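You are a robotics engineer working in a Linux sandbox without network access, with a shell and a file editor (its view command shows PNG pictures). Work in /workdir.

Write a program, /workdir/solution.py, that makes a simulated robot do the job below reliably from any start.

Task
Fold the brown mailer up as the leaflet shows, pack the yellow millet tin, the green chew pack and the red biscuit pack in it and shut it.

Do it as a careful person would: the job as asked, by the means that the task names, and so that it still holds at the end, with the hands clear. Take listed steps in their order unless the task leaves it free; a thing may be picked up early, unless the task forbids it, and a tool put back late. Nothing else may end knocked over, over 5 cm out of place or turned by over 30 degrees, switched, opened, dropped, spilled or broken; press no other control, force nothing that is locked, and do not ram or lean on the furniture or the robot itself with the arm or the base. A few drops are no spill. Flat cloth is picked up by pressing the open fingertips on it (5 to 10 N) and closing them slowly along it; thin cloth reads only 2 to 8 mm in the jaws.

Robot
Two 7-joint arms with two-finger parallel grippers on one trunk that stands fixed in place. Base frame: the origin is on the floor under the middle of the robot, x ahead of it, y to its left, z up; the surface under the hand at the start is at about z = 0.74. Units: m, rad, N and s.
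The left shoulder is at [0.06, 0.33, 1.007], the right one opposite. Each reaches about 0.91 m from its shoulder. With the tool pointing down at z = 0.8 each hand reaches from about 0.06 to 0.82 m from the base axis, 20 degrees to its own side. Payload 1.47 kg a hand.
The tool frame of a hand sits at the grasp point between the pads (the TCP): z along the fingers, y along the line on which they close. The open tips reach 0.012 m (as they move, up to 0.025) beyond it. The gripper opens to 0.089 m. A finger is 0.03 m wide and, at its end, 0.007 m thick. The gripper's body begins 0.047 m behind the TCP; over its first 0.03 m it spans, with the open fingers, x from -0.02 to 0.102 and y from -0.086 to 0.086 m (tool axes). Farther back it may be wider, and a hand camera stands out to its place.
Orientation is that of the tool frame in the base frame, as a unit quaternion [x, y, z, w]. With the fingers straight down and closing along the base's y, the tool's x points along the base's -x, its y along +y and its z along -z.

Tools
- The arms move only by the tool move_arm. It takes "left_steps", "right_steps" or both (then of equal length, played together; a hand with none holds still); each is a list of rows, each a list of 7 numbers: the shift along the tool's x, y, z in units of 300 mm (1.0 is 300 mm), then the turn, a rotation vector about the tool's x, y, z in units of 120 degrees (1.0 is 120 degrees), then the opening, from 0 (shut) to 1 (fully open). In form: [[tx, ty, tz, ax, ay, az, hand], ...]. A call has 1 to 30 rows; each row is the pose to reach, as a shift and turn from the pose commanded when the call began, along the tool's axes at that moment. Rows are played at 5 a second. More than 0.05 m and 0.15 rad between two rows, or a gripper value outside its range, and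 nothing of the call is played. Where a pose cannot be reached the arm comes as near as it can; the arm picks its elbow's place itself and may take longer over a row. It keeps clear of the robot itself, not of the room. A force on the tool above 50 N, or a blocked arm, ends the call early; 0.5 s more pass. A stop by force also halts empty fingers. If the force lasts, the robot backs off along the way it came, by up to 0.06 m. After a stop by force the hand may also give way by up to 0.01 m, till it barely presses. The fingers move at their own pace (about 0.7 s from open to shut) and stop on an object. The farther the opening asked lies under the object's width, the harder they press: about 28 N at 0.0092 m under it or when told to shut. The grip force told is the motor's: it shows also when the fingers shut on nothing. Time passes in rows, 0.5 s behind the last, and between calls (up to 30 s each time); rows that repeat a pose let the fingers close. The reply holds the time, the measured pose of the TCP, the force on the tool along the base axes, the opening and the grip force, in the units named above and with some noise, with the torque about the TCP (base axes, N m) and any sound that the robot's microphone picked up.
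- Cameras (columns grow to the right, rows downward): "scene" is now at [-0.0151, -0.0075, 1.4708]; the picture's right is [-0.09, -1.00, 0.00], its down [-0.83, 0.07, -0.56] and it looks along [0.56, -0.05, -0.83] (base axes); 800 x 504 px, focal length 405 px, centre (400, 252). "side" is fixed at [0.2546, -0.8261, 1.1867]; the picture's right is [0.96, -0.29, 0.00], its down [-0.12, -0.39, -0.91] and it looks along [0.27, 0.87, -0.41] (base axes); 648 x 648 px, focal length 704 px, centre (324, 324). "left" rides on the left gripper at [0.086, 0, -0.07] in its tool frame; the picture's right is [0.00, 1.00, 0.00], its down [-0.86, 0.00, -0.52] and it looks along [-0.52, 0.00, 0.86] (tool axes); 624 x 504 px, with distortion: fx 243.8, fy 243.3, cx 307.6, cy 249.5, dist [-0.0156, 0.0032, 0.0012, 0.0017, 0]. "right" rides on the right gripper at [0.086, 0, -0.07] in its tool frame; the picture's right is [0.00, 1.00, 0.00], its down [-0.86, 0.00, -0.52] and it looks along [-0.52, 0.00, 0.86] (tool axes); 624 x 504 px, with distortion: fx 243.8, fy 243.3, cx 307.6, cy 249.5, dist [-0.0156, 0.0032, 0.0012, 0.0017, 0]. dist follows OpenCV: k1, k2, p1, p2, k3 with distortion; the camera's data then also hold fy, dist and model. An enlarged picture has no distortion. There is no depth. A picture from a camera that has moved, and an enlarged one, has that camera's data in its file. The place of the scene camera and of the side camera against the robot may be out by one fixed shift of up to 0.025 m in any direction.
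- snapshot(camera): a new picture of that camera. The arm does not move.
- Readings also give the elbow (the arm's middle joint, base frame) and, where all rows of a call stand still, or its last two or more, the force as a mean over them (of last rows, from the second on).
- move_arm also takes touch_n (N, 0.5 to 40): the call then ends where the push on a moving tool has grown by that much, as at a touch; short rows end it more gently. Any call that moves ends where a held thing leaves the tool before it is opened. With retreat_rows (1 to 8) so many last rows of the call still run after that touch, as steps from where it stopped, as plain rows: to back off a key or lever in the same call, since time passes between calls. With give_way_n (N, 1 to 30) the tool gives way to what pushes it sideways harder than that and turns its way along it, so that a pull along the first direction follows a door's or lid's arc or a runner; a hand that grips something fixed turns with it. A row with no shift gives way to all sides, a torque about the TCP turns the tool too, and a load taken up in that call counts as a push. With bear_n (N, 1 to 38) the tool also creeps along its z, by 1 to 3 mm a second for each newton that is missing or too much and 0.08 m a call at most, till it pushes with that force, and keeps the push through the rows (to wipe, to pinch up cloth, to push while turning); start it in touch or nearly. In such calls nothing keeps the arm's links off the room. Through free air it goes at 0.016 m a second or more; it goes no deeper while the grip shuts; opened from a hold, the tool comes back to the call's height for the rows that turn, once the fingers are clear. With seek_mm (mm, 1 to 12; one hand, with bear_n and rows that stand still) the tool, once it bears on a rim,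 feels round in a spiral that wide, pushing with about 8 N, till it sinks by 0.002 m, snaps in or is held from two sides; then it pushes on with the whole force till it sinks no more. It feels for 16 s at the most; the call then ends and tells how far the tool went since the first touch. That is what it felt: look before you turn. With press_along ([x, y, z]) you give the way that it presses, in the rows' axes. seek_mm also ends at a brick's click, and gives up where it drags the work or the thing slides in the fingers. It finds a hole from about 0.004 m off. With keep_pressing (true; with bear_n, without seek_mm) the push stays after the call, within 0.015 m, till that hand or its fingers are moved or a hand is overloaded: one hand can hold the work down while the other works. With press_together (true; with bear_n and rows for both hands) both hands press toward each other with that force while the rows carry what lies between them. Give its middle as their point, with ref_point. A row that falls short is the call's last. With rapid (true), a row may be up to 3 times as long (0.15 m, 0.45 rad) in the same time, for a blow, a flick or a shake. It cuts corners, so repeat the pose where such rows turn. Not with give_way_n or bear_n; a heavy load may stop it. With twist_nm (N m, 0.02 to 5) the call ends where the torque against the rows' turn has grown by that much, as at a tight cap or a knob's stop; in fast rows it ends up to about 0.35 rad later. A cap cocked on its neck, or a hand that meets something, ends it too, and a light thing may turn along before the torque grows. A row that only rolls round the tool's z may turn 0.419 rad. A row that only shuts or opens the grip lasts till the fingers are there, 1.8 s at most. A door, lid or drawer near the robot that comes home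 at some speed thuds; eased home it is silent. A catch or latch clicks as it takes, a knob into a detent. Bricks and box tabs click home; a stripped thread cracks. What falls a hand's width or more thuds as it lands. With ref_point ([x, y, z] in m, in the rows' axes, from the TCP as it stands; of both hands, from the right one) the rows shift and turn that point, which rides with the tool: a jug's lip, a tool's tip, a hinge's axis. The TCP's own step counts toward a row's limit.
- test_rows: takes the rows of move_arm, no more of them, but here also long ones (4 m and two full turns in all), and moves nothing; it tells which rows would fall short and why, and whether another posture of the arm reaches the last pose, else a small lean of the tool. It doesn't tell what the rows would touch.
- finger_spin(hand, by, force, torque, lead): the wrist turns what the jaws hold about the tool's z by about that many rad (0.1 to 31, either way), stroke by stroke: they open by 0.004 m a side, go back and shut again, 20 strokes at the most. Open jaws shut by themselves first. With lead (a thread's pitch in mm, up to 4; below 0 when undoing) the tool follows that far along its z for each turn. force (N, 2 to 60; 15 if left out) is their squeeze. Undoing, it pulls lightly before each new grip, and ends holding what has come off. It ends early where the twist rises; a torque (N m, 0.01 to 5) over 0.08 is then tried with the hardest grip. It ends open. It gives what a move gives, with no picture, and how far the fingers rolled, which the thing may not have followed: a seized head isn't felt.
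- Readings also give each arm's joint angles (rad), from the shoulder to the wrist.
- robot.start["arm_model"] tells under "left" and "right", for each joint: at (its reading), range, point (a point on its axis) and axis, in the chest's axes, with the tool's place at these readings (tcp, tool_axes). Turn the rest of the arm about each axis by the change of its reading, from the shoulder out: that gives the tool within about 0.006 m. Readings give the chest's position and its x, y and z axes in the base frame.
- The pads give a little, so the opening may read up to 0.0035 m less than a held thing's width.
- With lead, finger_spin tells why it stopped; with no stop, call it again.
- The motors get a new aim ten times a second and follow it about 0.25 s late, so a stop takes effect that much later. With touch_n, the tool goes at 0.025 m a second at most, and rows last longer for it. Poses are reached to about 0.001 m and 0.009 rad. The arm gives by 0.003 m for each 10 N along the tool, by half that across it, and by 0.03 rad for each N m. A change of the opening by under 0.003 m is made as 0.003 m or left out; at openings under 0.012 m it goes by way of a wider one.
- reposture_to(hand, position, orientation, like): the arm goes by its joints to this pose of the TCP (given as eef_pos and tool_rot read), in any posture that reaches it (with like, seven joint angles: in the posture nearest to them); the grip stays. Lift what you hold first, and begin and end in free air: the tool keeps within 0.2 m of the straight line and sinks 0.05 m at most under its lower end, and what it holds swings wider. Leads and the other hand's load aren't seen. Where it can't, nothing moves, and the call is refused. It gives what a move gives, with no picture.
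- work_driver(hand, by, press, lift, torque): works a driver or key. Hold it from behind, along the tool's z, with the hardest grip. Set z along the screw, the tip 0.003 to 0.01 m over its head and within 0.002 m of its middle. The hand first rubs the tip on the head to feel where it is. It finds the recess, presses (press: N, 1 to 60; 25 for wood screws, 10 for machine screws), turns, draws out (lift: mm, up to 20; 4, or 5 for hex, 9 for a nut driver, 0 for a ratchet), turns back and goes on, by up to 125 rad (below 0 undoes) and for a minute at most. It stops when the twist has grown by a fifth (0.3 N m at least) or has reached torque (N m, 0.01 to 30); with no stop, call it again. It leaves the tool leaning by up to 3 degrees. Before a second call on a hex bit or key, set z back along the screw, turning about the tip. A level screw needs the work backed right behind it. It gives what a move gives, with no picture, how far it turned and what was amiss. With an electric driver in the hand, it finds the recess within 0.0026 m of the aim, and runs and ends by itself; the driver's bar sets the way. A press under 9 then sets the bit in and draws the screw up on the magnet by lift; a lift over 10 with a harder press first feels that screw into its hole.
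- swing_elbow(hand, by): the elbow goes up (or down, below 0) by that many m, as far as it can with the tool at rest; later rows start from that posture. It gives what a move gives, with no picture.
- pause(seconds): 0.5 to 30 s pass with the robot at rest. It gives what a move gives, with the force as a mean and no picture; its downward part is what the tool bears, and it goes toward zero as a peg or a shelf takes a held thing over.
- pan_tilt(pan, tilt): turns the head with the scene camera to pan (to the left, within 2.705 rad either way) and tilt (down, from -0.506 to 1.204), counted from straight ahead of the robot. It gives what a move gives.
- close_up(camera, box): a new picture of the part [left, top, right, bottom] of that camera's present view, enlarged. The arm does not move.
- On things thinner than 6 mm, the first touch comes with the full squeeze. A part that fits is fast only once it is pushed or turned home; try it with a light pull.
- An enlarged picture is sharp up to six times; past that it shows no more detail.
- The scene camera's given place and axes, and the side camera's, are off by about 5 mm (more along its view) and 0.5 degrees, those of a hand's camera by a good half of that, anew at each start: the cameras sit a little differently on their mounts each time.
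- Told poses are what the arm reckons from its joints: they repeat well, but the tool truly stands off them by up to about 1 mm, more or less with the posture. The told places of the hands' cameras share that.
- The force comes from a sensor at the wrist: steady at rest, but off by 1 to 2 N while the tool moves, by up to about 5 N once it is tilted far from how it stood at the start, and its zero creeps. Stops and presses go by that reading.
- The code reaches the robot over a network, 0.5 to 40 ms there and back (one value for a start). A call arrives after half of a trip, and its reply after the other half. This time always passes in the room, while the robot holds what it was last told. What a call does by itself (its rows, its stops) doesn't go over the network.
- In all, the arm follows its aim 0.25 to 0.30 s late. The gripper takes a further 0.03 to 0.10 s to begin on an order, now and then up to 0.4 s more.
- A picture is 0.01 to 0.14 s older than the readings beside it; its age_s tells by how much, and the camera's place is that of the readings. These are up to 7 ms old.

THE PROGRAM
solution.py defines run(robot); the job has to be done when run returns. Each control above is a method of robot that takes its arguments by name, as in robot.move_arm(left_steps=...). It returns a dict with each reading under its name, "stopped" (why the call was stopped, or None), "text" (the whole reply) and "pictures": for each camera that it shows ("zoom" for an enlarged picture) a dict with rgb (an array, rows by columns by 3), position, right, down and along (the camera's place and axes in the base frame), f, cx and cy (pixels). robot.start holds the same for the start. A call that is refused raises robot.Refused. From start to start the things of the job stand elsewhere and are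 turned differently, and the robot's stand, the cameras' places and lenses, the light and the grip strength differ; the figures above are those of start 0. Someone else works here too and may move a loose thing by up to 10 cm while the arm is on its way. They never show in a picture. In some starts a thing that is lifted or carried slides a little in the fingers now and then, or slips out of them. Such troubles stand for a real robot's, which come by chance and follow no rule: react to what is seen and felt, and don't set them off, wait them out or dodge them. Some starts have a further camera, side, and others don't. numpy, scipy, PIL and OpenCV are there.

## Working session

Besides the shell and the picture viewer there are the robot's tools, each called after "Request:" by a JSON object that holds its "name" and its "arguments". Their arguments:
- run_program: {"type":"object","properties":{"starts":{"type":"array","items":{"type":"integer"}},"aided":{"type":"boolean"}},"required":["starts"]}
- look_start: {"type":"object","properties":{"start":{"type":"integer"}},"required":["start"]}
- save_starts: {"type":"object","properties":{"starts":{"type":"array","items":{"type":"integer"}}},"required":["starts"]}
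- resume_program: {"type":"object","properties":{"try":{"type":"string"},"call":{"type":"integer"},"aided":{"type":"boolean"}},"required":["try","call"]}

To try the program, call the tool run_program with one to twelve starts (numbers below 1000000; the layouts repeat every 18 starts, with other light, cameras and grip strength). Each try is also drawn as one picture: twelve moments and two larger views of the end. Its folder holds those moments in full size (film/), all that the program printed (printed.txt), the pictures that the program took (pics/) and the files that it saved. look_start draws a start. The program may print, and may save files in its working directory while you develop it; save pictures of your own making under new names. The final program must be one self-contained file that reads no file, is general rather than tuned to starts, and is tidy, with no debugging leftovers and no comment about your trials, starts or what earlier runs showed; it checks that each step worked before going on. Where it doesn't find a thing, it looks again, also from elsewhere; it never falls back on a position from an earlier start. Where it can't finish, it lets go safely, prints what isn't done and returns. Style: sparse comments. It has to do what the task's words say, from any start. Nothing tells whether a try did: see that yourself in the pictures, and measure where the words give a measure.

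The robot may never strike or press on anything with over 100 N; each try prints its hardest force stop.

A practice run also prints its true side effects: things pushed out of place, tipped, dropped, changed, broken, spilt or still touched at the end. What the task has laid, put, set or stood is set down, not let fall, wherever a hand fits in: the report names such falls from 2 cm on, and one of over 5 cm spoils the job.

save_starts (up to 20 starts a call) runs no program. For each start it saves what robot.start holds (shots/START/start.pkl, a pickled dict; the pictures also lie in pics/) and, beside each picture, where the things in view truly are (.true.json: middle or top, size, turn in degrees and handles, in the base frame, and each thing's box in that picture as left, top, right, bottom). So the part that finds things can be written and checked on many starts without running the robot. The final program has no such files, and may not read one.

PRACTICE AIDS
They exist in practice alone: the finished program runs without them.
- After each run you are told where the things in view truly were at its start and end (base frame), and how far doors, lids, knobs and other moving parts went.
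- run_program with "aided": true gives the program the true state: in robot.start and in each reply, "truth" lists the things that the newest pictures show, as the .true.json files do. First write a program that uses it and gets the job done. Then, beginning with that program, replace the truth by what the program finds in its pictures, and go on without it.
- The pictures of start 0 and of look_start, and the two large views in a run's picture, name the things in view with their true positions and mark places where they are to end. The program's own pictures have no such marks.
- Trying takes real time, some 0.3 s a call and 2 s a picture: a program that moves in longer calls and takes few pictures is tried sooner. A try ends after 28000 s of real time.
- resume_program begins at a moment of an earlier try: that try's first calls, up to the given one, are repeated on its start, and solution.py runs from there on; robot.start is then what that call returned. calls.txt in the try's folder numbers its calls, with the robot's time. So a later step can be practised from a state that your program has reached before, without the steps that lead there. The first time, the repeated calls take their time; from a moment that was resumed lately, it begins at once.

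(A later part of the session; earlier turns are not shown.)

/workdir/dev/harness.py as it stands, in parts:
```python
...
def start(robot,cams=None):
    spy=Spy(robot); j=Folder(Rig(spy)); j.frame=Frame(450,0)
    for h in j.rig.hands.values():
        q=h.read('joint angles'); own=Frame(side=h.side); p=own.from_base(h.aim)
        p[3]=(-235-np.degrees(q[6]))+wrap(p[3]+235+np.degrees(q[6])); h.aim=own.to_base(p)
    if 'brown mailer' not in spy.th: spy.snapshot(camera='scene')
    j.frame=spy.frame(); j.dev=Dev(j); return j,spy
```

View /workdir/pics/tops.png

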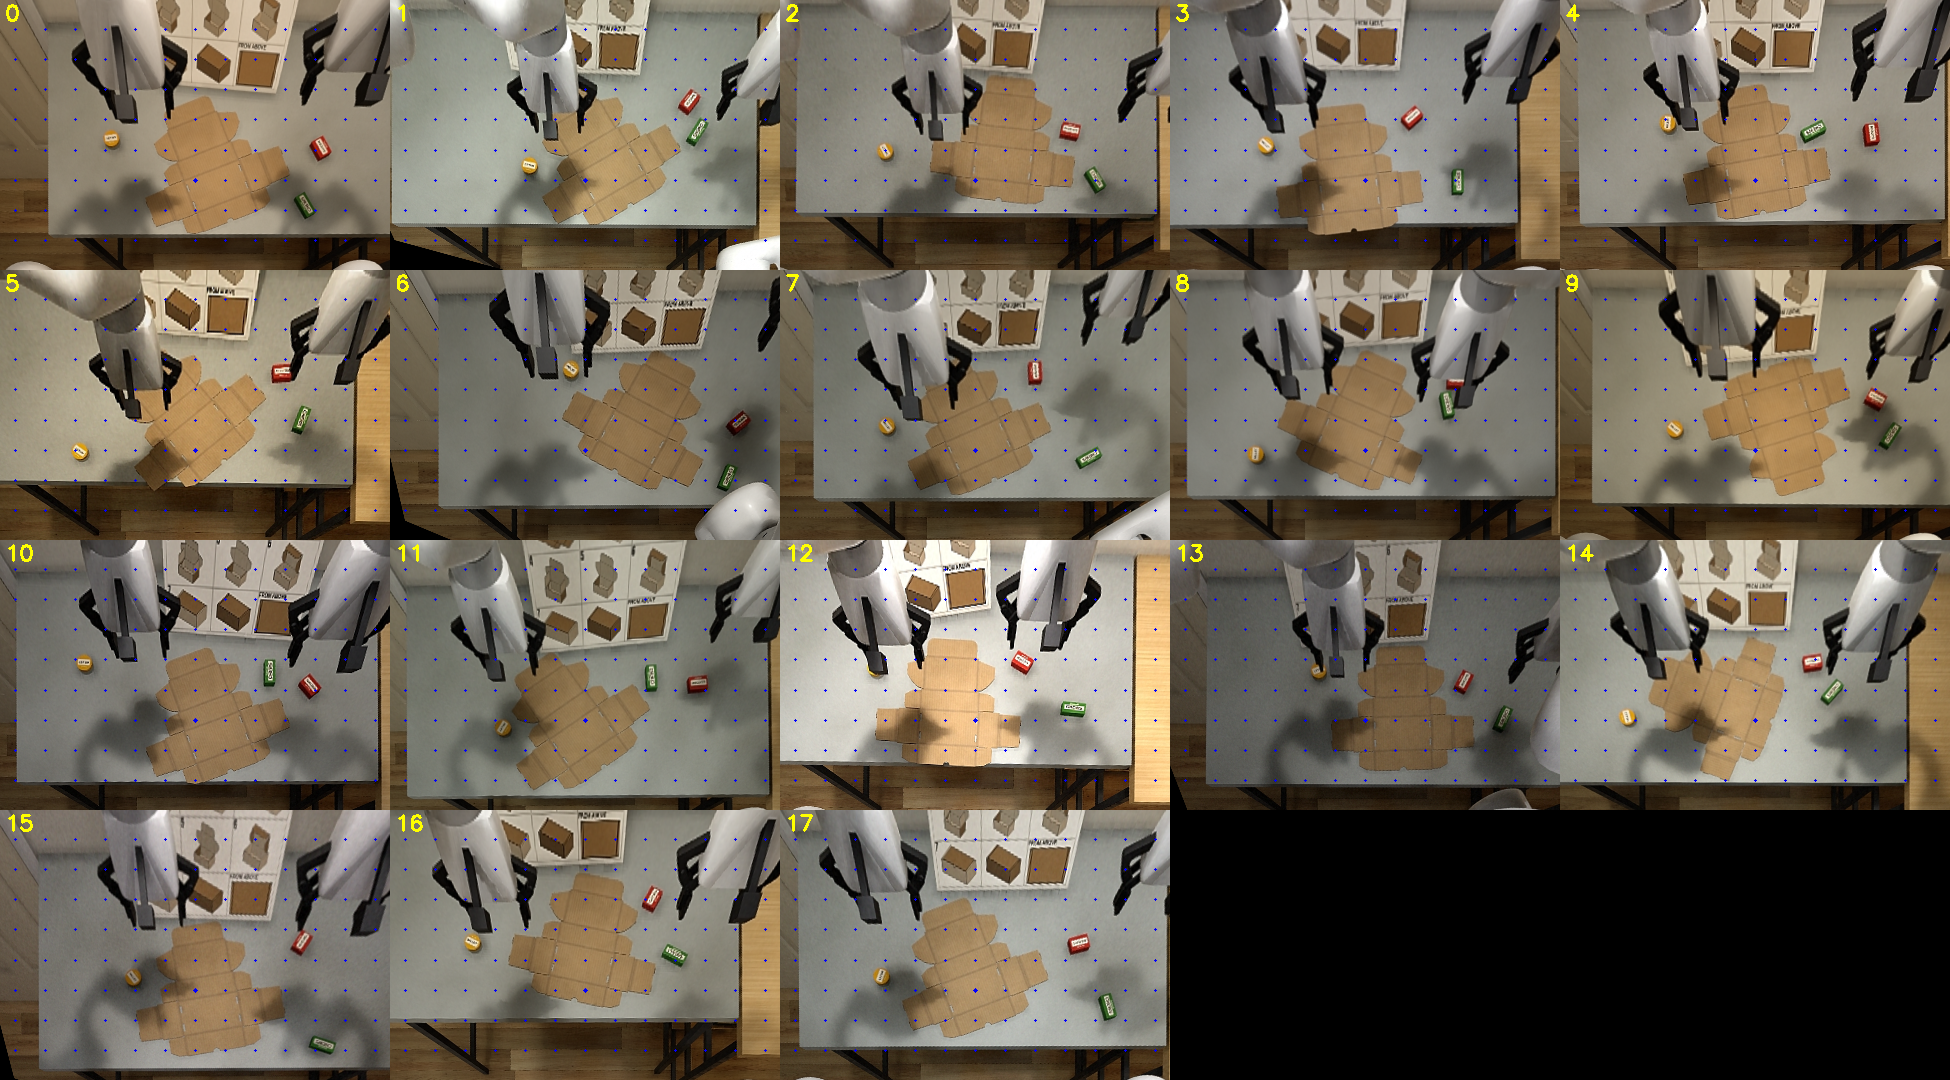

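View /workdir/start0/pics/000_side.png

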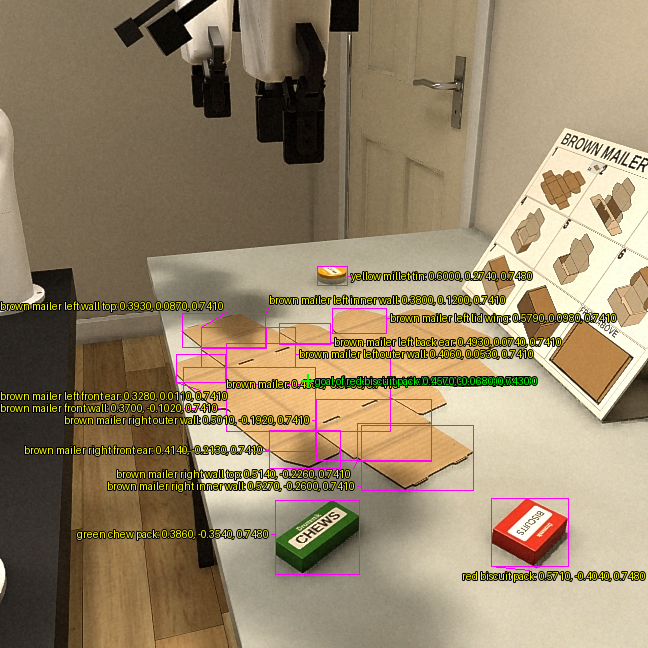

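```bash
cd /workdir && grep -h ">>" runs/0[2-3]*/printed.txt | sed 's/#[0-9]*//' | cut -c1-230 | sort | uniq -c | sort -rn | head -14; for r in 023_start0 030_start0 031_start0 032_start0; do ls -la --time-style=full-iso runs/$r | awk '{print $7,$9}' | tr '\n' ' ' | cut -c1-400; echo; tail -1 runs/$r/calls.txt | cut -c1-200; done; python3 - <<'E'
import json
for s in range(18):
    d=json.load(open(f'/workdir/shots/{s}/pics/000_scene.true.json'))['things']
    print(s,[(t['name'].split()[-2][:4],[round(1000*c) for c in t['centre'][:2]],t['yaw']) for t in d if 'size' in t and 'centre' in t])
E
```

```text
      6   >> stopped in row 7 (left hand): the force on the tool changed by as much as was asked; the commanded pose now lies on the row's line, as far along as the tool got
      2   >> stopped in row 6 (left hand): the force on the tool passed its limit at 50 N (the readings are from after the stop); the commanded pose is now the measured one
      1   >> stopped in row 9 (left hand): the force on the tool changed by as much as was asked; the commanded pose now lies on the row's line, as far along as the tool got
      1   >> stopped in row 7 (right hand): the held thing left the tool; the commanded pose is now the measured one
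      1   >> stopped in row 7 (left hand): the held thing left the tool; the commanded pose is now the measured one
      1   >> stopped in row 3 (left hand): the held thing left the tool; the commanded pose is now the measured one
      1   >> stopped in row 20 (left hand): the force on the tool changed by as much as was asked; the commanded pose now lies on the row's line, as far along as the tool got
      1   >> stopped in row 2 (left hand): the held thing left the tool; the commanded pose is now the measured one
      1   >> stopped in row 2 (left hand): the force on the tool passed its limit at 50 N (the readings are from after the stop); the commanded pose is now the measured one
      1   >> stopped in row 11 (left hand): the force on the tool passed its limit at 58 N (the readings are from after the stop); the commanded pose is now the measured one
      1   >> stopped in row 10 (left hand): the force on the tool changed by as much as was asked; the commanded pose now lies on the row's line, as far along as the tool got
      1   >> stopped (left hand): the held thing left the tool; the commanded pose is now the measured one
      1   >> heard: click, click
  22:27:05.640103638 . 23:17:54.076232216 .. 00:00:00.000000000 calls.txt 22:27:05.616103637 film 00:00:00.000000000 film.png 22:26:54.905415697 pics 22:26:54.364103162 printed.txt 22:26:54.960103188 shots.png 22:23:02.049605016 solution.py 

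172 336.1 s close_up
  23:12:49.596219374 . 23:17:54.076232216 .. 00:00:00.000000000 calls.txt 23:12:49.588219373 film 00:00:00.000000000 film.png 23:12:39.173645489 pics 23:12:38.004218885 printed.txt 23:12:39.224218936 shots.png 23:11:17.009351111 solution.py 

214 413.9 s close_up
  23:15:46.288226826 . 23:17:54.076232216 .. 00:00:00.000000000 calls.txt 23:15:46.280226826 film 00:00:00.000000000 film.png 23:14:41.647008639 pics 23:15:30.972226180 printed.txt 23:13:20.271950535 solution.py 

255 469.8 s move_arm
  23:20:06.472237800 . 23:17:54.076232216 .. 00:00:00.000000000 calls.txt 23:20:06.460237800 film 00:00:00.000000000 film.png 23:19:50.485244157 pics 23:19:48.516237043 printed.txt 23:19:50.528237128 shots.png 23:17:54.080308278 solution.py 

295 545.8 s close_up
0 [('brow', [453, -70], -69.0), ('mill', [600, 274], 97.0), ('chew', [386, -354], 30.0), ('bisc', [571, -404], -151.0)]
1 [('brow', [512, -81], -59.0), ('mill', [528, 185], 78.0), ('chew', [645, -358], 148.0), ('bisc', [742, -332], -37.0)]
2 [('brow', [560, -95], -96.0), ('mill', [591, 289], 29.0), ('chew', [502, -398], -148.0), ('bisc', [663, -316], -102.0)]
3 [('brow', [443, 41], -84.0), ('mill', [595, 308], -132.0), ('chew', [476, -309], 0.0), ('bisc', [684, -163], -49.0)]
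4 [('brow', [493, 5], -80.0), ('mill', [658, 289], -5.0), ('chew', [630, -179], 116.0), ('bisc', [618, -366], -173.0)]
5 [('brow', [557, -12], -50.0), ('mill', [484, 370], 56.0), ('chew', [596, -335], 160.0), ('bisc', [744, -271], 94.0)]
6 [('brow', [512, -150], -119.0), ('mill', [728, 50], -129.0), ('chew', [380, -453], 158.0), ('bisc', [556, -489], 130.0)]
7 [('brow', [515, -6], -66.0), ('mill', [573, 291], -142.0), ('chew', [472, -360], 119.0), ('bisc', [747, -187], 3.0)]
8 [('brow', [523, 60], -113.0), ('mill', [472, 360], -4.0), ('chew', [633, -251], -168.0), ('bisc', [712, -283], -92.0)]
9 [('brow', [621, -60], 107.0), ('mill', [528, 264], -130.0), ('chew', [514, -427], -33.0), ('bisc', [630, -379], 61.0)]
10 [('brow', [442, -78], -70.0), ('mill', [678, 356], 87.0), ('chew', [648, -248], 0.0), ('bisc', [603, -378], 39.0)]
11 [('brow', [440, 8], -55.0), ('mill', [463, 267], 148.0), ('chew', [627, -217], 3.0), ('bisc', [607, -368], -84.0)]
12 [('brow', [462, 97], -92.0), ('mill', [645, 334], 94.0), ('chew', [524, -310], -95.0), ('bisc', [674, -143], -121.0)]
13 [('brow', [467, -120], -88.0), ('mill', [666, 159], 112.0), ('chew', [511, -449], 156.0), ('bisc', [633, -320], -28.0)]
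14 [('brow', [541, 49], -20.0), ('mill', [503, 408], 16.0), ('chew', [591, -259], 139.0), ('bisc', [686, -194], 99.0)]
15 [('brow', [422, -68], -81.0), ('mill', [531, 177], -142.0), ('chew', [317, -425], 71.0), ('bisc', [643, -360], -33.0)]
16 [('brow', [572, 4], -102.0), ('mill', [634, 356], -116.0), ('chew', [595, -295], -119.0), ('bisc', [776, -224], 151.0)]
17 [('brow', [478, 13], -70.0), ('mill', [515, 312], 160.0), ('chew', [419, -412], -164.0), ('bisc', [619, -319], 104.0)]
```

```bash
cd /workdir && cat dev/e7.py dev/e6.py | head -60; cat runs/022_start0/printed.txt | cut -c1-170 | head -50
```

```text
def run(robot):
    g=Rig(robot)
    g.go(left=([0.35,0.45,1.1],DOWN,1))
    c=robot.start['pictures']['scene']; C=np.array(c['position']); out=[]
    P=np.array([0.42,-0.02,0.98]); d=C-(P+[0,-0.04,0]); d/=np.linalg.norm(d)
    z=np.array([0,1.,0]); z-=d*(z@d); z/=np.linalg.norm(z)
    R1=np.stack([d,np.cross(z,d),z],1)
    for R,os in ((R1,(1,0.5,0.1,0)),(R1@rz(90),(0,)),(R1@rz(180),(0,))):
        for o in os:
            g.go(right=(P,R,o)); g.play({'right':[(P,R,o)]*5})
            v=P-z*0.08-C; u=c['cx']+c['f']*(v@c['right'])/(v@c['along']); w=c['cy']+c['f']*(v@c['down'])/(v@c['along'])
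            r=robot.close_up(camera='scene',box=[int(u-140),int(w-88),int(u+140),int(w+88)])
            out.append((r['pictures']['zoom'],g.meas('right'),g.last['right_width']))
    pickle.dump(out,open('grip.pkl','wb'))
def run(robot):
    g=Ex(robot)
    RL=ori(90,165,38)
    X=30; H=(10,35)
    g.go(left=g.P((-50,0,200),ori(0),0));g.go(left=g.P((-50,0,200),ori(90),0))
    g.go(left=g.P((*H,100),RL,0),right=g.P((X,-145,100),ori(180),0))
    g.go(left=g.P((*H,15),RL,0,low=True))
    g.go(left=g.P((H[0],H[1],0),RL,0,low=True),step=0.005)
    g.servo('left',(0,3,30),6); g.say('hold',['left'])
    def arc(a,r,off=0,X=X): 
        a=np.radians(a); return (X,-56.3-r*np.cos(a)-off*np.sin(a),1.45+r*np.sin(a)-off*np.cos(a))
    def rt(a):
        F=g.F('right'); a=np.radians(a); return np.array([-F[1]*np.cos(a)+F[2]*np.sin(a),-F[1]*np.sin(a)-F[2]*np.cos(a)]).round(1)
    def an(): g.note(g.last); return g.th['brown mailer front wall']['now']
    R=ori(180); o=0; pt=(0,5.5*np.sign(R[1,1]),0); off=1.45
    g.go(right=g.P((X,-130,30),R,o,pt=pt))
    g.go(right=g.P(arc(0,70,off),R,o,pt=pt),step=0.01)
    r=63
    for k in range(4):
        g.go(right=g.P(arc(0,r,off),R,o,pt=pt),step=0.003); r-=(9-rt(0)[0])*0.4
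    g.play({'right':[g.P(arc(a,r-min(a,20)*0.1,off+a*0.05),R,o,pt=pt) for a in np.arange(3,55,3)]}); g.say(f'up {rt(54)}')
    g.go(right=g.P(arc(54,85,15),R,o,pt=pt)); print('free',an())
    last=an()
    X=60
    for top in (70,90,110,130,150,165):
        def pose(a): return g.P(arc(a,58,1.5,X),ori(180,-90,max(0,110-a)*0.45),0,pt=pt)
        a0=last-8
        g.go(right=g.P(arc(a0,85,10,X),ori(180,-90,max(0,110-a0)*0.45),0,pt=pt)); g.go(right=pose(a0))
        g.play({'right':[pose(a) for a in np.linspace(a0,top,10)]}); print(top,'push',an(),rt(top),end=' ')
        g.play({'right':[pose(top)]*10}); print('wait',an(),rt(top),end=' ')
        g.play({'right':[pose(a) for a in np.linspace(top,top-20,5)]}); print('back20',an(),rt(top-20),end=' ')
        g.play({'right':[pose(a) for a in np.linspace(top-20,max(25,top-75),8)]}); print('free',an(),rt(top-75),end=' ')
        robot.pause(seconds=10); g.play({'right':[g.cmd['right']+(0,)]}); last=an(); print('later',last)
    g.shot(); g.say()
#14 dragged d[14.1 14.3]/5.6  Fr[1.6 3.1 7. ] Fl[ 3.1 -0.6  6.4]
#26 dragged d[3.  4.6]/2.0  Fr[1.2 2.2 4.9] Fl[ 2.4 -0.   6.4]
#33 look d[0. 0.]/0.0 
#39 hold d[0.  0.3]/-0.0  Fl[-1.5 -1.6 24.2]
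True [ 0.4 -5.2  0.2] [  50.4 -135.2   -8.4 -270.1   -0.1  -11.9    0. ]
#45 carry 8 rad=2.4 tan=2.4 d[0.4 0.6]/0.3 front=7 Fr[ 0.4 -2.7 -2. ] Fl[-0.8 -0.8 23.8]
#47 carry 16 rad=3.6 tan=3.9 d[0.9 1.8]/0.6 tilt1 front=12 Fr[ 1.8 -4.6 -2.7] Fl[-1.   0.1 23.6]
#49 carry 26 rad=6.2 tan=4.8 d[1.1 2.8]/1.1 tilt1 front=20 Fr[ 3.2 -7.7 -1.6] Fl[ 0.7  1.8 23.5]
#51 carry 38 rad=4.6 tan=4.2 d[1.1 2.8]/1.1 front=36 Fr[ 2.4 -6.2 -0.5] Fl[ 0.8  2.1 22.8]
#53 carry 52 rad=3.6 tan=3.8 d[1.1 2.8]/1.1 front=52 Fr[ 1.9 -5.2  0.5] Fl[ 0.8  2.1 22.9]
#55 carry 70 rad=2.4 tan=3.4 d[1.1 2.8]/1.1 front=71 Fr[ 0.5 -4.   1.1] Fl[ 0.6  2.1 22.9]
#57 at wall d[1.1 2.8]/1.1 front=71 Fr[ 0.5 -3.8  0.9] Fl[ 0.8  2.2 22.7]
#58 122 d[1.1 3. ]/1.1 front=118 Fr[-0.3 -2.7  0.8] Fl[ 0.7  2.3 23. ] !l:link-front6,body-front7
#59 126 d[1.1 3. ]/1.1 front=122 Fr[-1.2 -2.6  0.6] Fl[ 0.6  2.1 22.9] !l:link-front4,body-front4
#60 over 135 d[1.1 3. ]/1.1 front=132 Fr[-0.7 -2.8  1.3] Fl[ 0.6  2.1 23. ] !l:link-front7
#61 over 141 d[1.1 3. ]/1.1 RfE=-4 LfE=-4 front=137 Fr[-0.1 -4.7  2. ] Fl[ 0.7  2.4 22.7]
#62 over 147 d[1.1 3. ]/1.1 RfE=-15 LfE=-15 front=142 Fr[ 0.4 -6.6  3.8] Fl[ 0.6  2.3 22.7]
#64 free d[1.1 3. ]/1.1 front=77 Fl[ 1.2  2.8 22.1]
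#71 hold d[1.7 3.1]/1.4 front=77 Fl[-1.2 -0.5 18.7]
True [1.4 6.9 1.7] [ 121.1  219.7    0.  -379.3    0.1   -0.6    0. ]
#81 stage 1 d[-0.5 -1.2]/-0.3 front=77 back=27 Rwing=9 lid=14 Fr[1.8 6.1 2.2] Fl[-2.2 -2.4 19.9]
#82 rest d[-0.5 -1.2]/-0.3 front=77 back=5 Fl[-2.3 -2.5 20. ]
True [-0.3  3.6  0.5] [ 121.6  225.8    4.8 -379.     0.2   -0.3    0. ]
#85 engaged d[-0.5 -1.2]/-0.3 front=77 back=6 Fr[-0.3  3.6  0.5] Fl[-2.  -2.3 19.8]
#86 carry 17 rad=5.8 tan=0.6 d[-0.3 -1. ]/-0.6 front=77 back=12 Rwing=4 lid=2 Fr[0.6 5.8 1.1] Fl[-2.3 -2.6 20. ]
#88 carry 27 rad=6.5 tan=1.0 d[-0.1 -1.4]/-0.9 front=77 back=18 Rwing=8 lid=7 Fr[1.1 6.2 2.1] Fl[-2.2 -2.7 20. ]
#90 carry 38 rad=6.0 tan=1.7 d[-0.1 -1.4]/-0.9 front=77 back=26 Rwing=10 lid=12 Fr[0.7 5.8 2.3] Fl[-2.2 -2.5 20. ]
#92 carry 50 rad=6.1 tan=1.3 d[-0.1 -1.4]/-0.9 front=77 back=37 Rwing=10 lid=14 Fr[1.7 4.9 3.8] Fl[-2.3 -2.7 20. ]
#94 carry 65 rad=1.5 tan=0.9 d[-0.1 -1.4]/-0.9 front=77 back=55 Rwing=10 lid=12 Fr[1.4 1.4 1. ] Fl[-2.2 -2.9 20.1]
#96 carry 80 rad=0.2 tan=0.6 d[-0.1 -1.4]/-0.9 front=77 back=72 Rwing=9 lid=10 Fl[-2.3 -2.6 20. ]
#97 back up d[-0.1 -1.4]/-0.9 front=77 back=26 Fr[-0.2 -1.  -0.2] Fl[-1.7 -2.5 19.3]
#106 hold d[0.3 4.6]/0.0 tilt20 Ltop=-4 Linner=3 front=75 back~=26 Fl[-0.6 -0.4 19.4]
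#108 at wall d[ 0.2 -2.7]/-0.9 tilt20 Ltop=-4 Linner=3 front~=75 back=27 Fl[-0.5 -0.3 19.9]
#110 122 d[0.4 0.2]/-0.2 tilt20 Ltop=-4 Linner=3 front=75 back~=27 Fl[-0.3 -0.2 19.4]
#111 126 d[ 0.4 -0.6]/-0.2 tilt20 Ltop=-4 Linner=3 front=75 back=27 Fl[-0.2  0.  19. ]
#112 over 135 d[ 0.4 -0.6]/-0.2 tilt20 Ltop=-4 Linner=3 front=75 back=27 Fl[-0.2  0.  19.2]
#113 over 141 d[ 0.4 -0.6]/-0.2 tilt20 Ltop=-4 Linner=3 front=75 back=27 Fl[-0.3 -0.1 19.1]
#114 over 147 d[ 0.4 -0.6]/-0.2 tilt20 Ltop=-4 Linner=3 front=75 back=27 Fl[-0.3  0.  19.4]
#117 free d[0.4 0.2]/-0.2 tilt20 Ltop=-4 Linner=4 front=75 back~=27 Fl[-0.  -0.1 19.1]
#122 end d[0.2 2.3]/-0.3 tilt28 Ltop=-2 front~=75 back~=27
```

```bash
cd /workdir && cut -c1-190 runs/023_start0/printed.txt | head -60; cut -c1-160 runs/030_start0/printed.txt | head -40
```

```text
#4 hold d[0.  0.2]/-0.2 front=77 Fl[-1.5 -1.6 17.2]
True [0.8 6.1 2. ] [ 120.9  220.7   -0.1 -379.3   -0.1   -0.6    0. ]
#13 stage 1 d[-0.2 -0.8]/-0.1 back=27 front=77 lid=14 Rwing=9 Fr[1.3 6.2 1.7] Fl[-1.7 -2.3 17.6]
#14 rest d[-0.2 -0.8]/-0.1 back=5 front=77 Fl[-1.7 -2.3 17.7]
True [1.5 2.2 0.1] [ 122.2  226.3    4.  -379.1   -0.    -0.2    0. ]
#17 engaged d[-0.2 -0.8]/-0.1 back=5 front=77 Fr[1.5 2.2 0.1] Fl[-1.6 -2.1 17.5]
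#18 carry 17 rad=4.7 tan=1.1 d[-0.2 -0.8]/-0.1 back=12 front=77 lid=2 Rwing=4 Fr[0.6 4.9 0.3] Fl[-1.7 -2.4 17.7]
#20 carry 27 rad=6.7 tan=1.6 d[ 0.1 -1.2]/-0.5 back=18 front=77 lid=7 Rwing=8 Fr[1.4 6.7 1.6] Fl[-2.  -2.6 17.6]
#22 carry 38 rad=6.4 tan=2.2 d[ 0.1 -1.2]/-0.5 back=26 front=77 lid=12 Rwing=10 Fr[0.9 6.5 2.2] Fl[-1.7 -2.7 17.6]
#24 carry 50 rad=6.4 tan=2.2 d[ 0.1 -1.2]/-0.5 back=36 front=77 lid=14 Rwing=11 Fr[2.1 5.8 3.5] Fl[-1.7 -2.6 17.7]
#26 carry 65 rad=2.0 tan=1.7 d[ 0.1 -1.2]/-0.5 back=54 front=77 lid=12 Rwing=10 Fr[1.8 2.4 1.1] Fl[-1.7 -2.6 17.6]
#28 carry 80 rad=-0.0 tan=1.5 d[ 0.1 -1. ]/-0.7 back=72 front=77 lid=10 Rwing=10 Fr[ 0.4  1.5 -0.3] Fl[-1.8 -2.5 17.8]
#30 carry 100 rad=-0.5 tan=4.0 d[ 0.3 -1.8]/-1.7 back=90 front=77 lid=5 Rwing=26 Fr[1.6 4.  0.2] Fl[-1.3 -3.4 16.9] !r:body-flap7 !l:link-back5,body-back7,link-lid4,body-lid0,body-flap0,body
#32 back up d[ 0.3 -1.8]/-1.7 back=40 front=77 Rwing=10 Fl[-1.4 -2.8 17.5]
#38 hold d[ 0.3 -1.6]/-1.6 back=40 front~=77 Rwing=10 Fl[ 0.3 -1.7 21.6]
#40 at wall d[0. 0.]/0.0 back=42 front~=77 Rwing=11 Fl[ 0.3 -1.6 21.9]
#42 122 d[-0. -1.]/-0.7 back~=42 front~=77 lid=5 Rwing=14 Fr[-0.2  0.5  1.1] Fl[ 0.2 -1.5 21.6]
#43 126 d[-0.  -0.4]/-0.2 back=125 front~=77 Rwing=10 Fr[0.5 1.6 1.2] Fl[ 0.2 -1.3 21. ]
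#44 over 135 d[-0.  -0.4]/-0.2 back=134 front~=77 Rwing=10 Fr[-0.1  2.3  0.8] Fl[-0.  -1.7 21.5]
#45 over 141 d[-0.1 -0.9]/-0.4 back=137 front~=77 LbE=-2 RbE=-2 Rwing=10 Fr[0.3 2.6 4.7] Fl[-0.2 -1.9 22.1]
#46 over 150 d[-0.1 -0.9]/-0.4 back=141 front~=77 LbE=-8 RbE=-8 Rwing=10 Fr[ 1.1  3.1 11.1] Fl[ 0.3 -1.5 21.3]
#50 free d[ 0.5 -1.2]/-0.7 back~=74 front=77 Rwing=9 Fl[-0.  -1.3 21.2]
#63 CHECK walls d[0. 0.]/0.0 back=70 front=77 Rwing=9 !l:link-lid3,body-lid5
#70 at ear d[0. 0.]/0.0 back=70 front=77 Rwing~=9 Fl[-0.7 -0.4 12.3]
#71 ear 90 d[0. 0.]/0.0 back=70 front=88 RfE=89 Rwing=9 Fr[ 1.  -0.1  0.5] Fl[-0.6 -0.1 12.2] !l:link-front0,body-front2
#72 ear 165 d[0. 0.]/0.0 back=70 front=64 RfE=152 Rwing~=9 Fr[0.5 0.6 0.9] Fl[-0.6  0.1 12.3] !r:cam-RbE5,cam-Rwing0
#73 free d[0. 0.]/0.0 back=70 front=63 RfE=79 Rwing~=9 Fl[-0.8 -0.2 12.3]
#75 at ear d[0. 0.]/0.0 back=70 front=63 RfE~=79 Rwing=9 Fl[-0.3 -0.3 12.4] !r:link-Rwing5,body-Rwing6
#76 ear 90 d[-1.6  2.2]/1.5 back=88 front=63 RfE=79 RbE=84 Rwing=16 Fr[ 5.8  0.7 -0.2] Fl[-1.8  1.3 11.8] !r:body-Rwing0 !l:link-back6,body-back7,link-lid6,body-lid8,body-Lwing8
#77 ear 165 d[-3.8  5. ]/3.5 back=70 front=63 RfE=79 lid=3 RbE=142 Rwing=70 Fr[ 2.3 -0.5  1.9] Fl[-3.7  2.9 11.2] !r:body-Rwing0
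#78 free d[-3.6  5. ]/3.5 back=71 front=63 RfE=79 lid~=3 RbE=74 Rwing=34 Fl[-3.8  2.7 11.5]
#84 CHECK ears d[-3.1  4.8]/3.2 back~=71 front~=63 RfE=78 RbE=74 Rwing=34
#92 at ear d[0. 0.]/0.0 back=71 front=63 RfE=78 RbE=74 Rwing~=34 Fr[-0.2 -1.  13.2] !lz11link
#93 ear 90 d[0. 0.]/0.0 back=71 front=81 RfE=78 LfE=88 RbE=74 Rwing~=34 Fr[-0.1 -1.1 13.3] Fl[-1.  -0.  -0.6] !r:link-front0,body-front0
#94 ear 165 d[0. 0.]/0.0 back=71 front=60 RfE=78 LfE=159 RbE=74 Rwing~=34 Fr[ 0.2 -1.1 13.5] Fl[-0.8  1.  -0.2]
#95 free d[0.  0.2]/0.0 back=71 front=61 RfE=78 LfE=83 RbE=74 Rwing~=34 Fr[ 0.1 -0.8 12.8]
#97 at ear d[0.  0.2]/0.0 back=71 front=61 RfE=78 LfE~=83 RbE=74 Rwing~=34 Fr[-0.5 -0.6 12.6] !l:link-Lwing0,body-Lwing5
#98 ear 90 d[0.  0.2]/0.0 back=88 front=61 RfE=78 LbE=89 LfE=83 RbE=74 Rwing~=34 Fr[-0.1 -1.  13.3] !r:body-Rwing0 !l:body-Lwing8
#99 ear 165 d[0.7 1. ]/-0.6 back=63 front=61 RfE=78 LbE=151 LfE=83 RbE=74 Rwing~=34 Fr[ 0.6 -0.3 13.2] Fl[-3.1 -0.   0.9] !l:cam-Lwing0
#100 free d[0.7 1. ]/-0.6 back=64 front=61 RfE=78 LbE=78 LfE=83 RbE=74 Rwing~=34 Fr[ 1.3 -0.7 14.1]
#106 CHECK ears d[0.5 0.5]/-0.3 back~=64 front~=61 RfE=78 LbE=78 LfE=83 RbE=74 Rwing=34
#4 erect 80 z=65.7 d[0.2 0.5]/-0.2 Rwing=34 Lwing=1 RfE=78 RbE=74 LfE=84 LbE=79 front=68 back=68 Fl[-0.2  0.2  5.5]
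#5 erect 74 z=60.2 d[0.2 0.5]/-0.2 front=76 back=76 Fl[0.4 0.3 5. ] !l:link-lid7,link-Lwing3
#6 erect 68 z=57.1 d[0.2 0.5]/-0.2 front=81 back=80 lid=-2 Fl[0.2 0.4 6.6] !l:link-lid5,link-Lwing0
#7 erect 62 z=55.2 d[0.2 0.5]/-0.2 Lwing=-0 front=85 back=82 lid=-4 Fl[-0.8  0.2  9.4] !l:link-lid5,link-Lwing0
#8 erect 58 z=52.7 d[0.2 0.5]/-0.2 front=89 Fr[0.2 0.9 0.2] Fl[-1.1  0.6 11.4] !l:link-lid5,link-Lwing0
#9 erect 58 z=50.8 d[0.2 0.5]/-0.2 Lwing=-1 LfE=86 LbE=81 front=92 lid=-6 Fr[0.2 0.9 0.2] Fl[-0.7 -0.2 15.7] !l:link-lid4,link-Lwing0
#12 pinch w=3.0 d[ 0.  -0.1]/-0.1 RfE=90 RbE=90 Fr[ 0.6 -1.   3.7] Fl[-0.6 -0.1 15.8] !r:body-Rwing3 !l:link-lid4,link-Lwing0
#17 CHECK held d[-0.3  0.9]/-0.1 Rwing=34 RfE=90 RbE=90 LfE=83 LbE=78 front=92 back=83 lid=-2 Fr[-0.2 -0.3  3.8] !r:body-Rwing0
#19 lifted d[-1.  0.]/0.0 tilt4  Fr[-0.1  0.2 -1.1] !q7r-2.9 !r:body-Rwing0
#20 under d[-0.9  0.1]/-0.0 tilt4 Linner=2 Ltop=1 Louter=2 Fr[ 0.1  0.3 -1.1] !q7r-2.9 !r:body-Rwing0
#21 down d[-0.7  0.3]/0.1 Linner=5 Ltop=6 Louter=10 Fr[ 0.2 -1.4  4. ] Fl[-0.8 -0.2 -0.6] !r:body-Rwing0
#22 outer 30 d[-0.7 -0.3]/0.8 tilt1 Linner=13 Ltop=15 Router=1 Louter=20 Fr[ 0.8 -0.   3.8] Fl[-0.8 -0.3 -0.9] !r:body-Rwing0
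#23 outer 60 d[-0.9 -0.5]/0.8 Linner=6 Ltop=8 Louter=57 Fr[-0.  -0.3  4.2] !r:body-Rwing0
#24 outer 90 d[-0.7 -0. ]/0.6 Linner=5 Ltop=6 LfE=89 LbE=89 Louter=88 Fr[-0.1 -0.4  4.2] Fl[-0.7  0.2  1. ] !r:body-Rwing0
#25 roll 45 d[-0. -0.]/0.6 Linner=13 Ltop=29 Louter=90 Fr[ 0.7 -0.4  4.1] Fl[-1.7  0.3  1.8] !r:body-Rwing0
#26 roll 90 d[ 0.3 -0.1]/0.6 Ltop=77 Fr[0.3 0.6 2.8] Fl[-1.8  0.1  3.3] !r:body-Rwing0
#27 roll 115 w=50.5 g=0.1 d[ 0.3 -0.1]/0.6 Linner=30 Ltop=83 Fr[ 1.1 -1.6  6. ] Fl[-0.5  0.3  2.9] !r:body-Rwing0
  >>#28 stopped in row 7 (left hand): the held thing left the tool; the commanded pose is now the measured one
#28 roll 140 w=38.4 g=1.2 d[ 0.  -0.1]/0.6 Linner=55 Fr[ 0.4 -1.2  1.7] Fl[-0.3  0.   2. ] !r:body-Rwing0
#29 roll 160 w=24.7 g=0.9 d[-0.7 -0. ]/0.6 Linner=76 Fl[ 0.6 -0.2  2.1] !aa24 !r:body-Rwing0 !l:link-Louter6,link-Ltop8
#30 roll 172 w=19.4 g=8.1 d[ 0.  -0.1]/0.6 Linner=84 Fl[1.3 0.7 5.6] !aa17 !r:body-Rwing0 !l:link-Louter5,link-Ltop6
#31 pinch w=9.5 d[-0. -0.]/0.6 Linner=110 Ltop=70 Fr[-0.2 -0.4 -0.9] Fl[-1.  -1.3  9.7] !aa18 !r:body-Rwing0 !l:link-Louter5,link-Ltop5,link-Linner4
#33 free d[-0.4  0.5]/0.2 Linner=108 Fl[0.3 0.3 0.9] !r:body-Rwing0
#40 CHECK end d[-0.7  0.7]/0.3 Rwing=34 RfE=79 Linner=108 RbE=74 Ltop=71 LfE=90 LbE=90 Louter=90 front=91 back=83
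```

```bash
cd /workdir && cat > dev/edges.py <<'E'
import pickle,json,numpy as np,cv2
from scipy.optimize import least_squares
from scipy.spatial.transform import Rotation as Rot
out={}
for s in range(18):
    st=pickle.load(open(f'shots/{s}/start.pkl','rb')); c=st['pictures']['scene']
    th=[t for t in json.load(open(f'shots/{s}/pics/000_scene.true.json'))['things'] if 'size' in t and 'centre' in t and 'tin' not in t['name']]
    A=np.array([c['right'],c['down'],c['along']]); C=np.array(c['position'])
    def proj(P,d):
        v=(P-C-d)@A.T; return np.stack([c['cx']+c['f']*v[...,0]/v[...,2],c['cy']+c['f']*v[...,1]/v[...,2]],-1)
    def res(d):
        r=[]
        for t in th:
            K=np.array([[a,b,e] for a in(-.5,.5) for b in(-.5,.5) for e in(-.5,.5)])*t['size']
            P=K@Rot.from_euler('z',t['yaw'],degrees=True).as_matrix().T+t['centre']; u=proj(P,d)
            b=np.array(t['box'],float); r+=list((u.min(0)+u.max(0))/2-(b[:2]+b[2:])/2)
        return np.r_[r,d*20]
    d=least_squares(res,np.zeros(3),loss='soft_l1').x
    X,Y=np.meshgrid(np.arange(.2,.46,.001),np.arange(-.45,.4,.004),indexing='ij')
    u=proj(np.stack([X,Y,X*0+.74],-1),d).astype('f4'); im=cv2.remap(c['rgb'],u[...,0],u[...,1],1).astype(float)
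    p=np.median(im[...,2],axis=1); g=p[4:]-p[:-4]; k=g.argmax(); out[s]=202+int(k)
    print(s,(d*1000).round(0),out[s],g.max().round(),'side' in st['pictures'])
print(out)
E
python3 dev/edges.py
```

```text
0 [-19.   3.  -7.] 298 74.0 True
1 [ 0.  8. -9.] 349 79.0 True
2 [ 8. -3.  1.] 400 64.0 True
3 [ -2. -10. -12.] 347 36.0 True
4 [ -7.   8. -17.] 348 46.0 True
5 [ 16.   6. -17.] 398 56.0 True
6 [-13.   6. -14.] 298 60.0 True
7 [10.  8. -9.] 348 70.0 True
8 [ 2. 11. -7.] 347 49.0 True
9 [-14.   8. -16.] 300 95.0 True
10 [ 5. -4. -6.] 299 92.0 True
11 [-4.  1.  0.] 246 57.0 True
12 [  1.   9. -10.] 350 62.0 True
13 [12.  5.  2.] 300 60.0 True
14 [ 6. -5. -1.] 299 105.0 True
15 [ 13. -17. -19.] 248 79.0 True
16 [  0.  -6. -14.] 387 55.0 True
17 [ -9.  13. -16.] 298 106.0 True
{0: 298, 1: 349, 2: 400, 3: 347, 4: 348, 5: 398, 6: 298, 7: 348, 8: 347, 9: 300, 10: 299, 11: 246, 12: 350, 13: 300, 14: 299, 15: 248, 16: 387, 17: 298}
```

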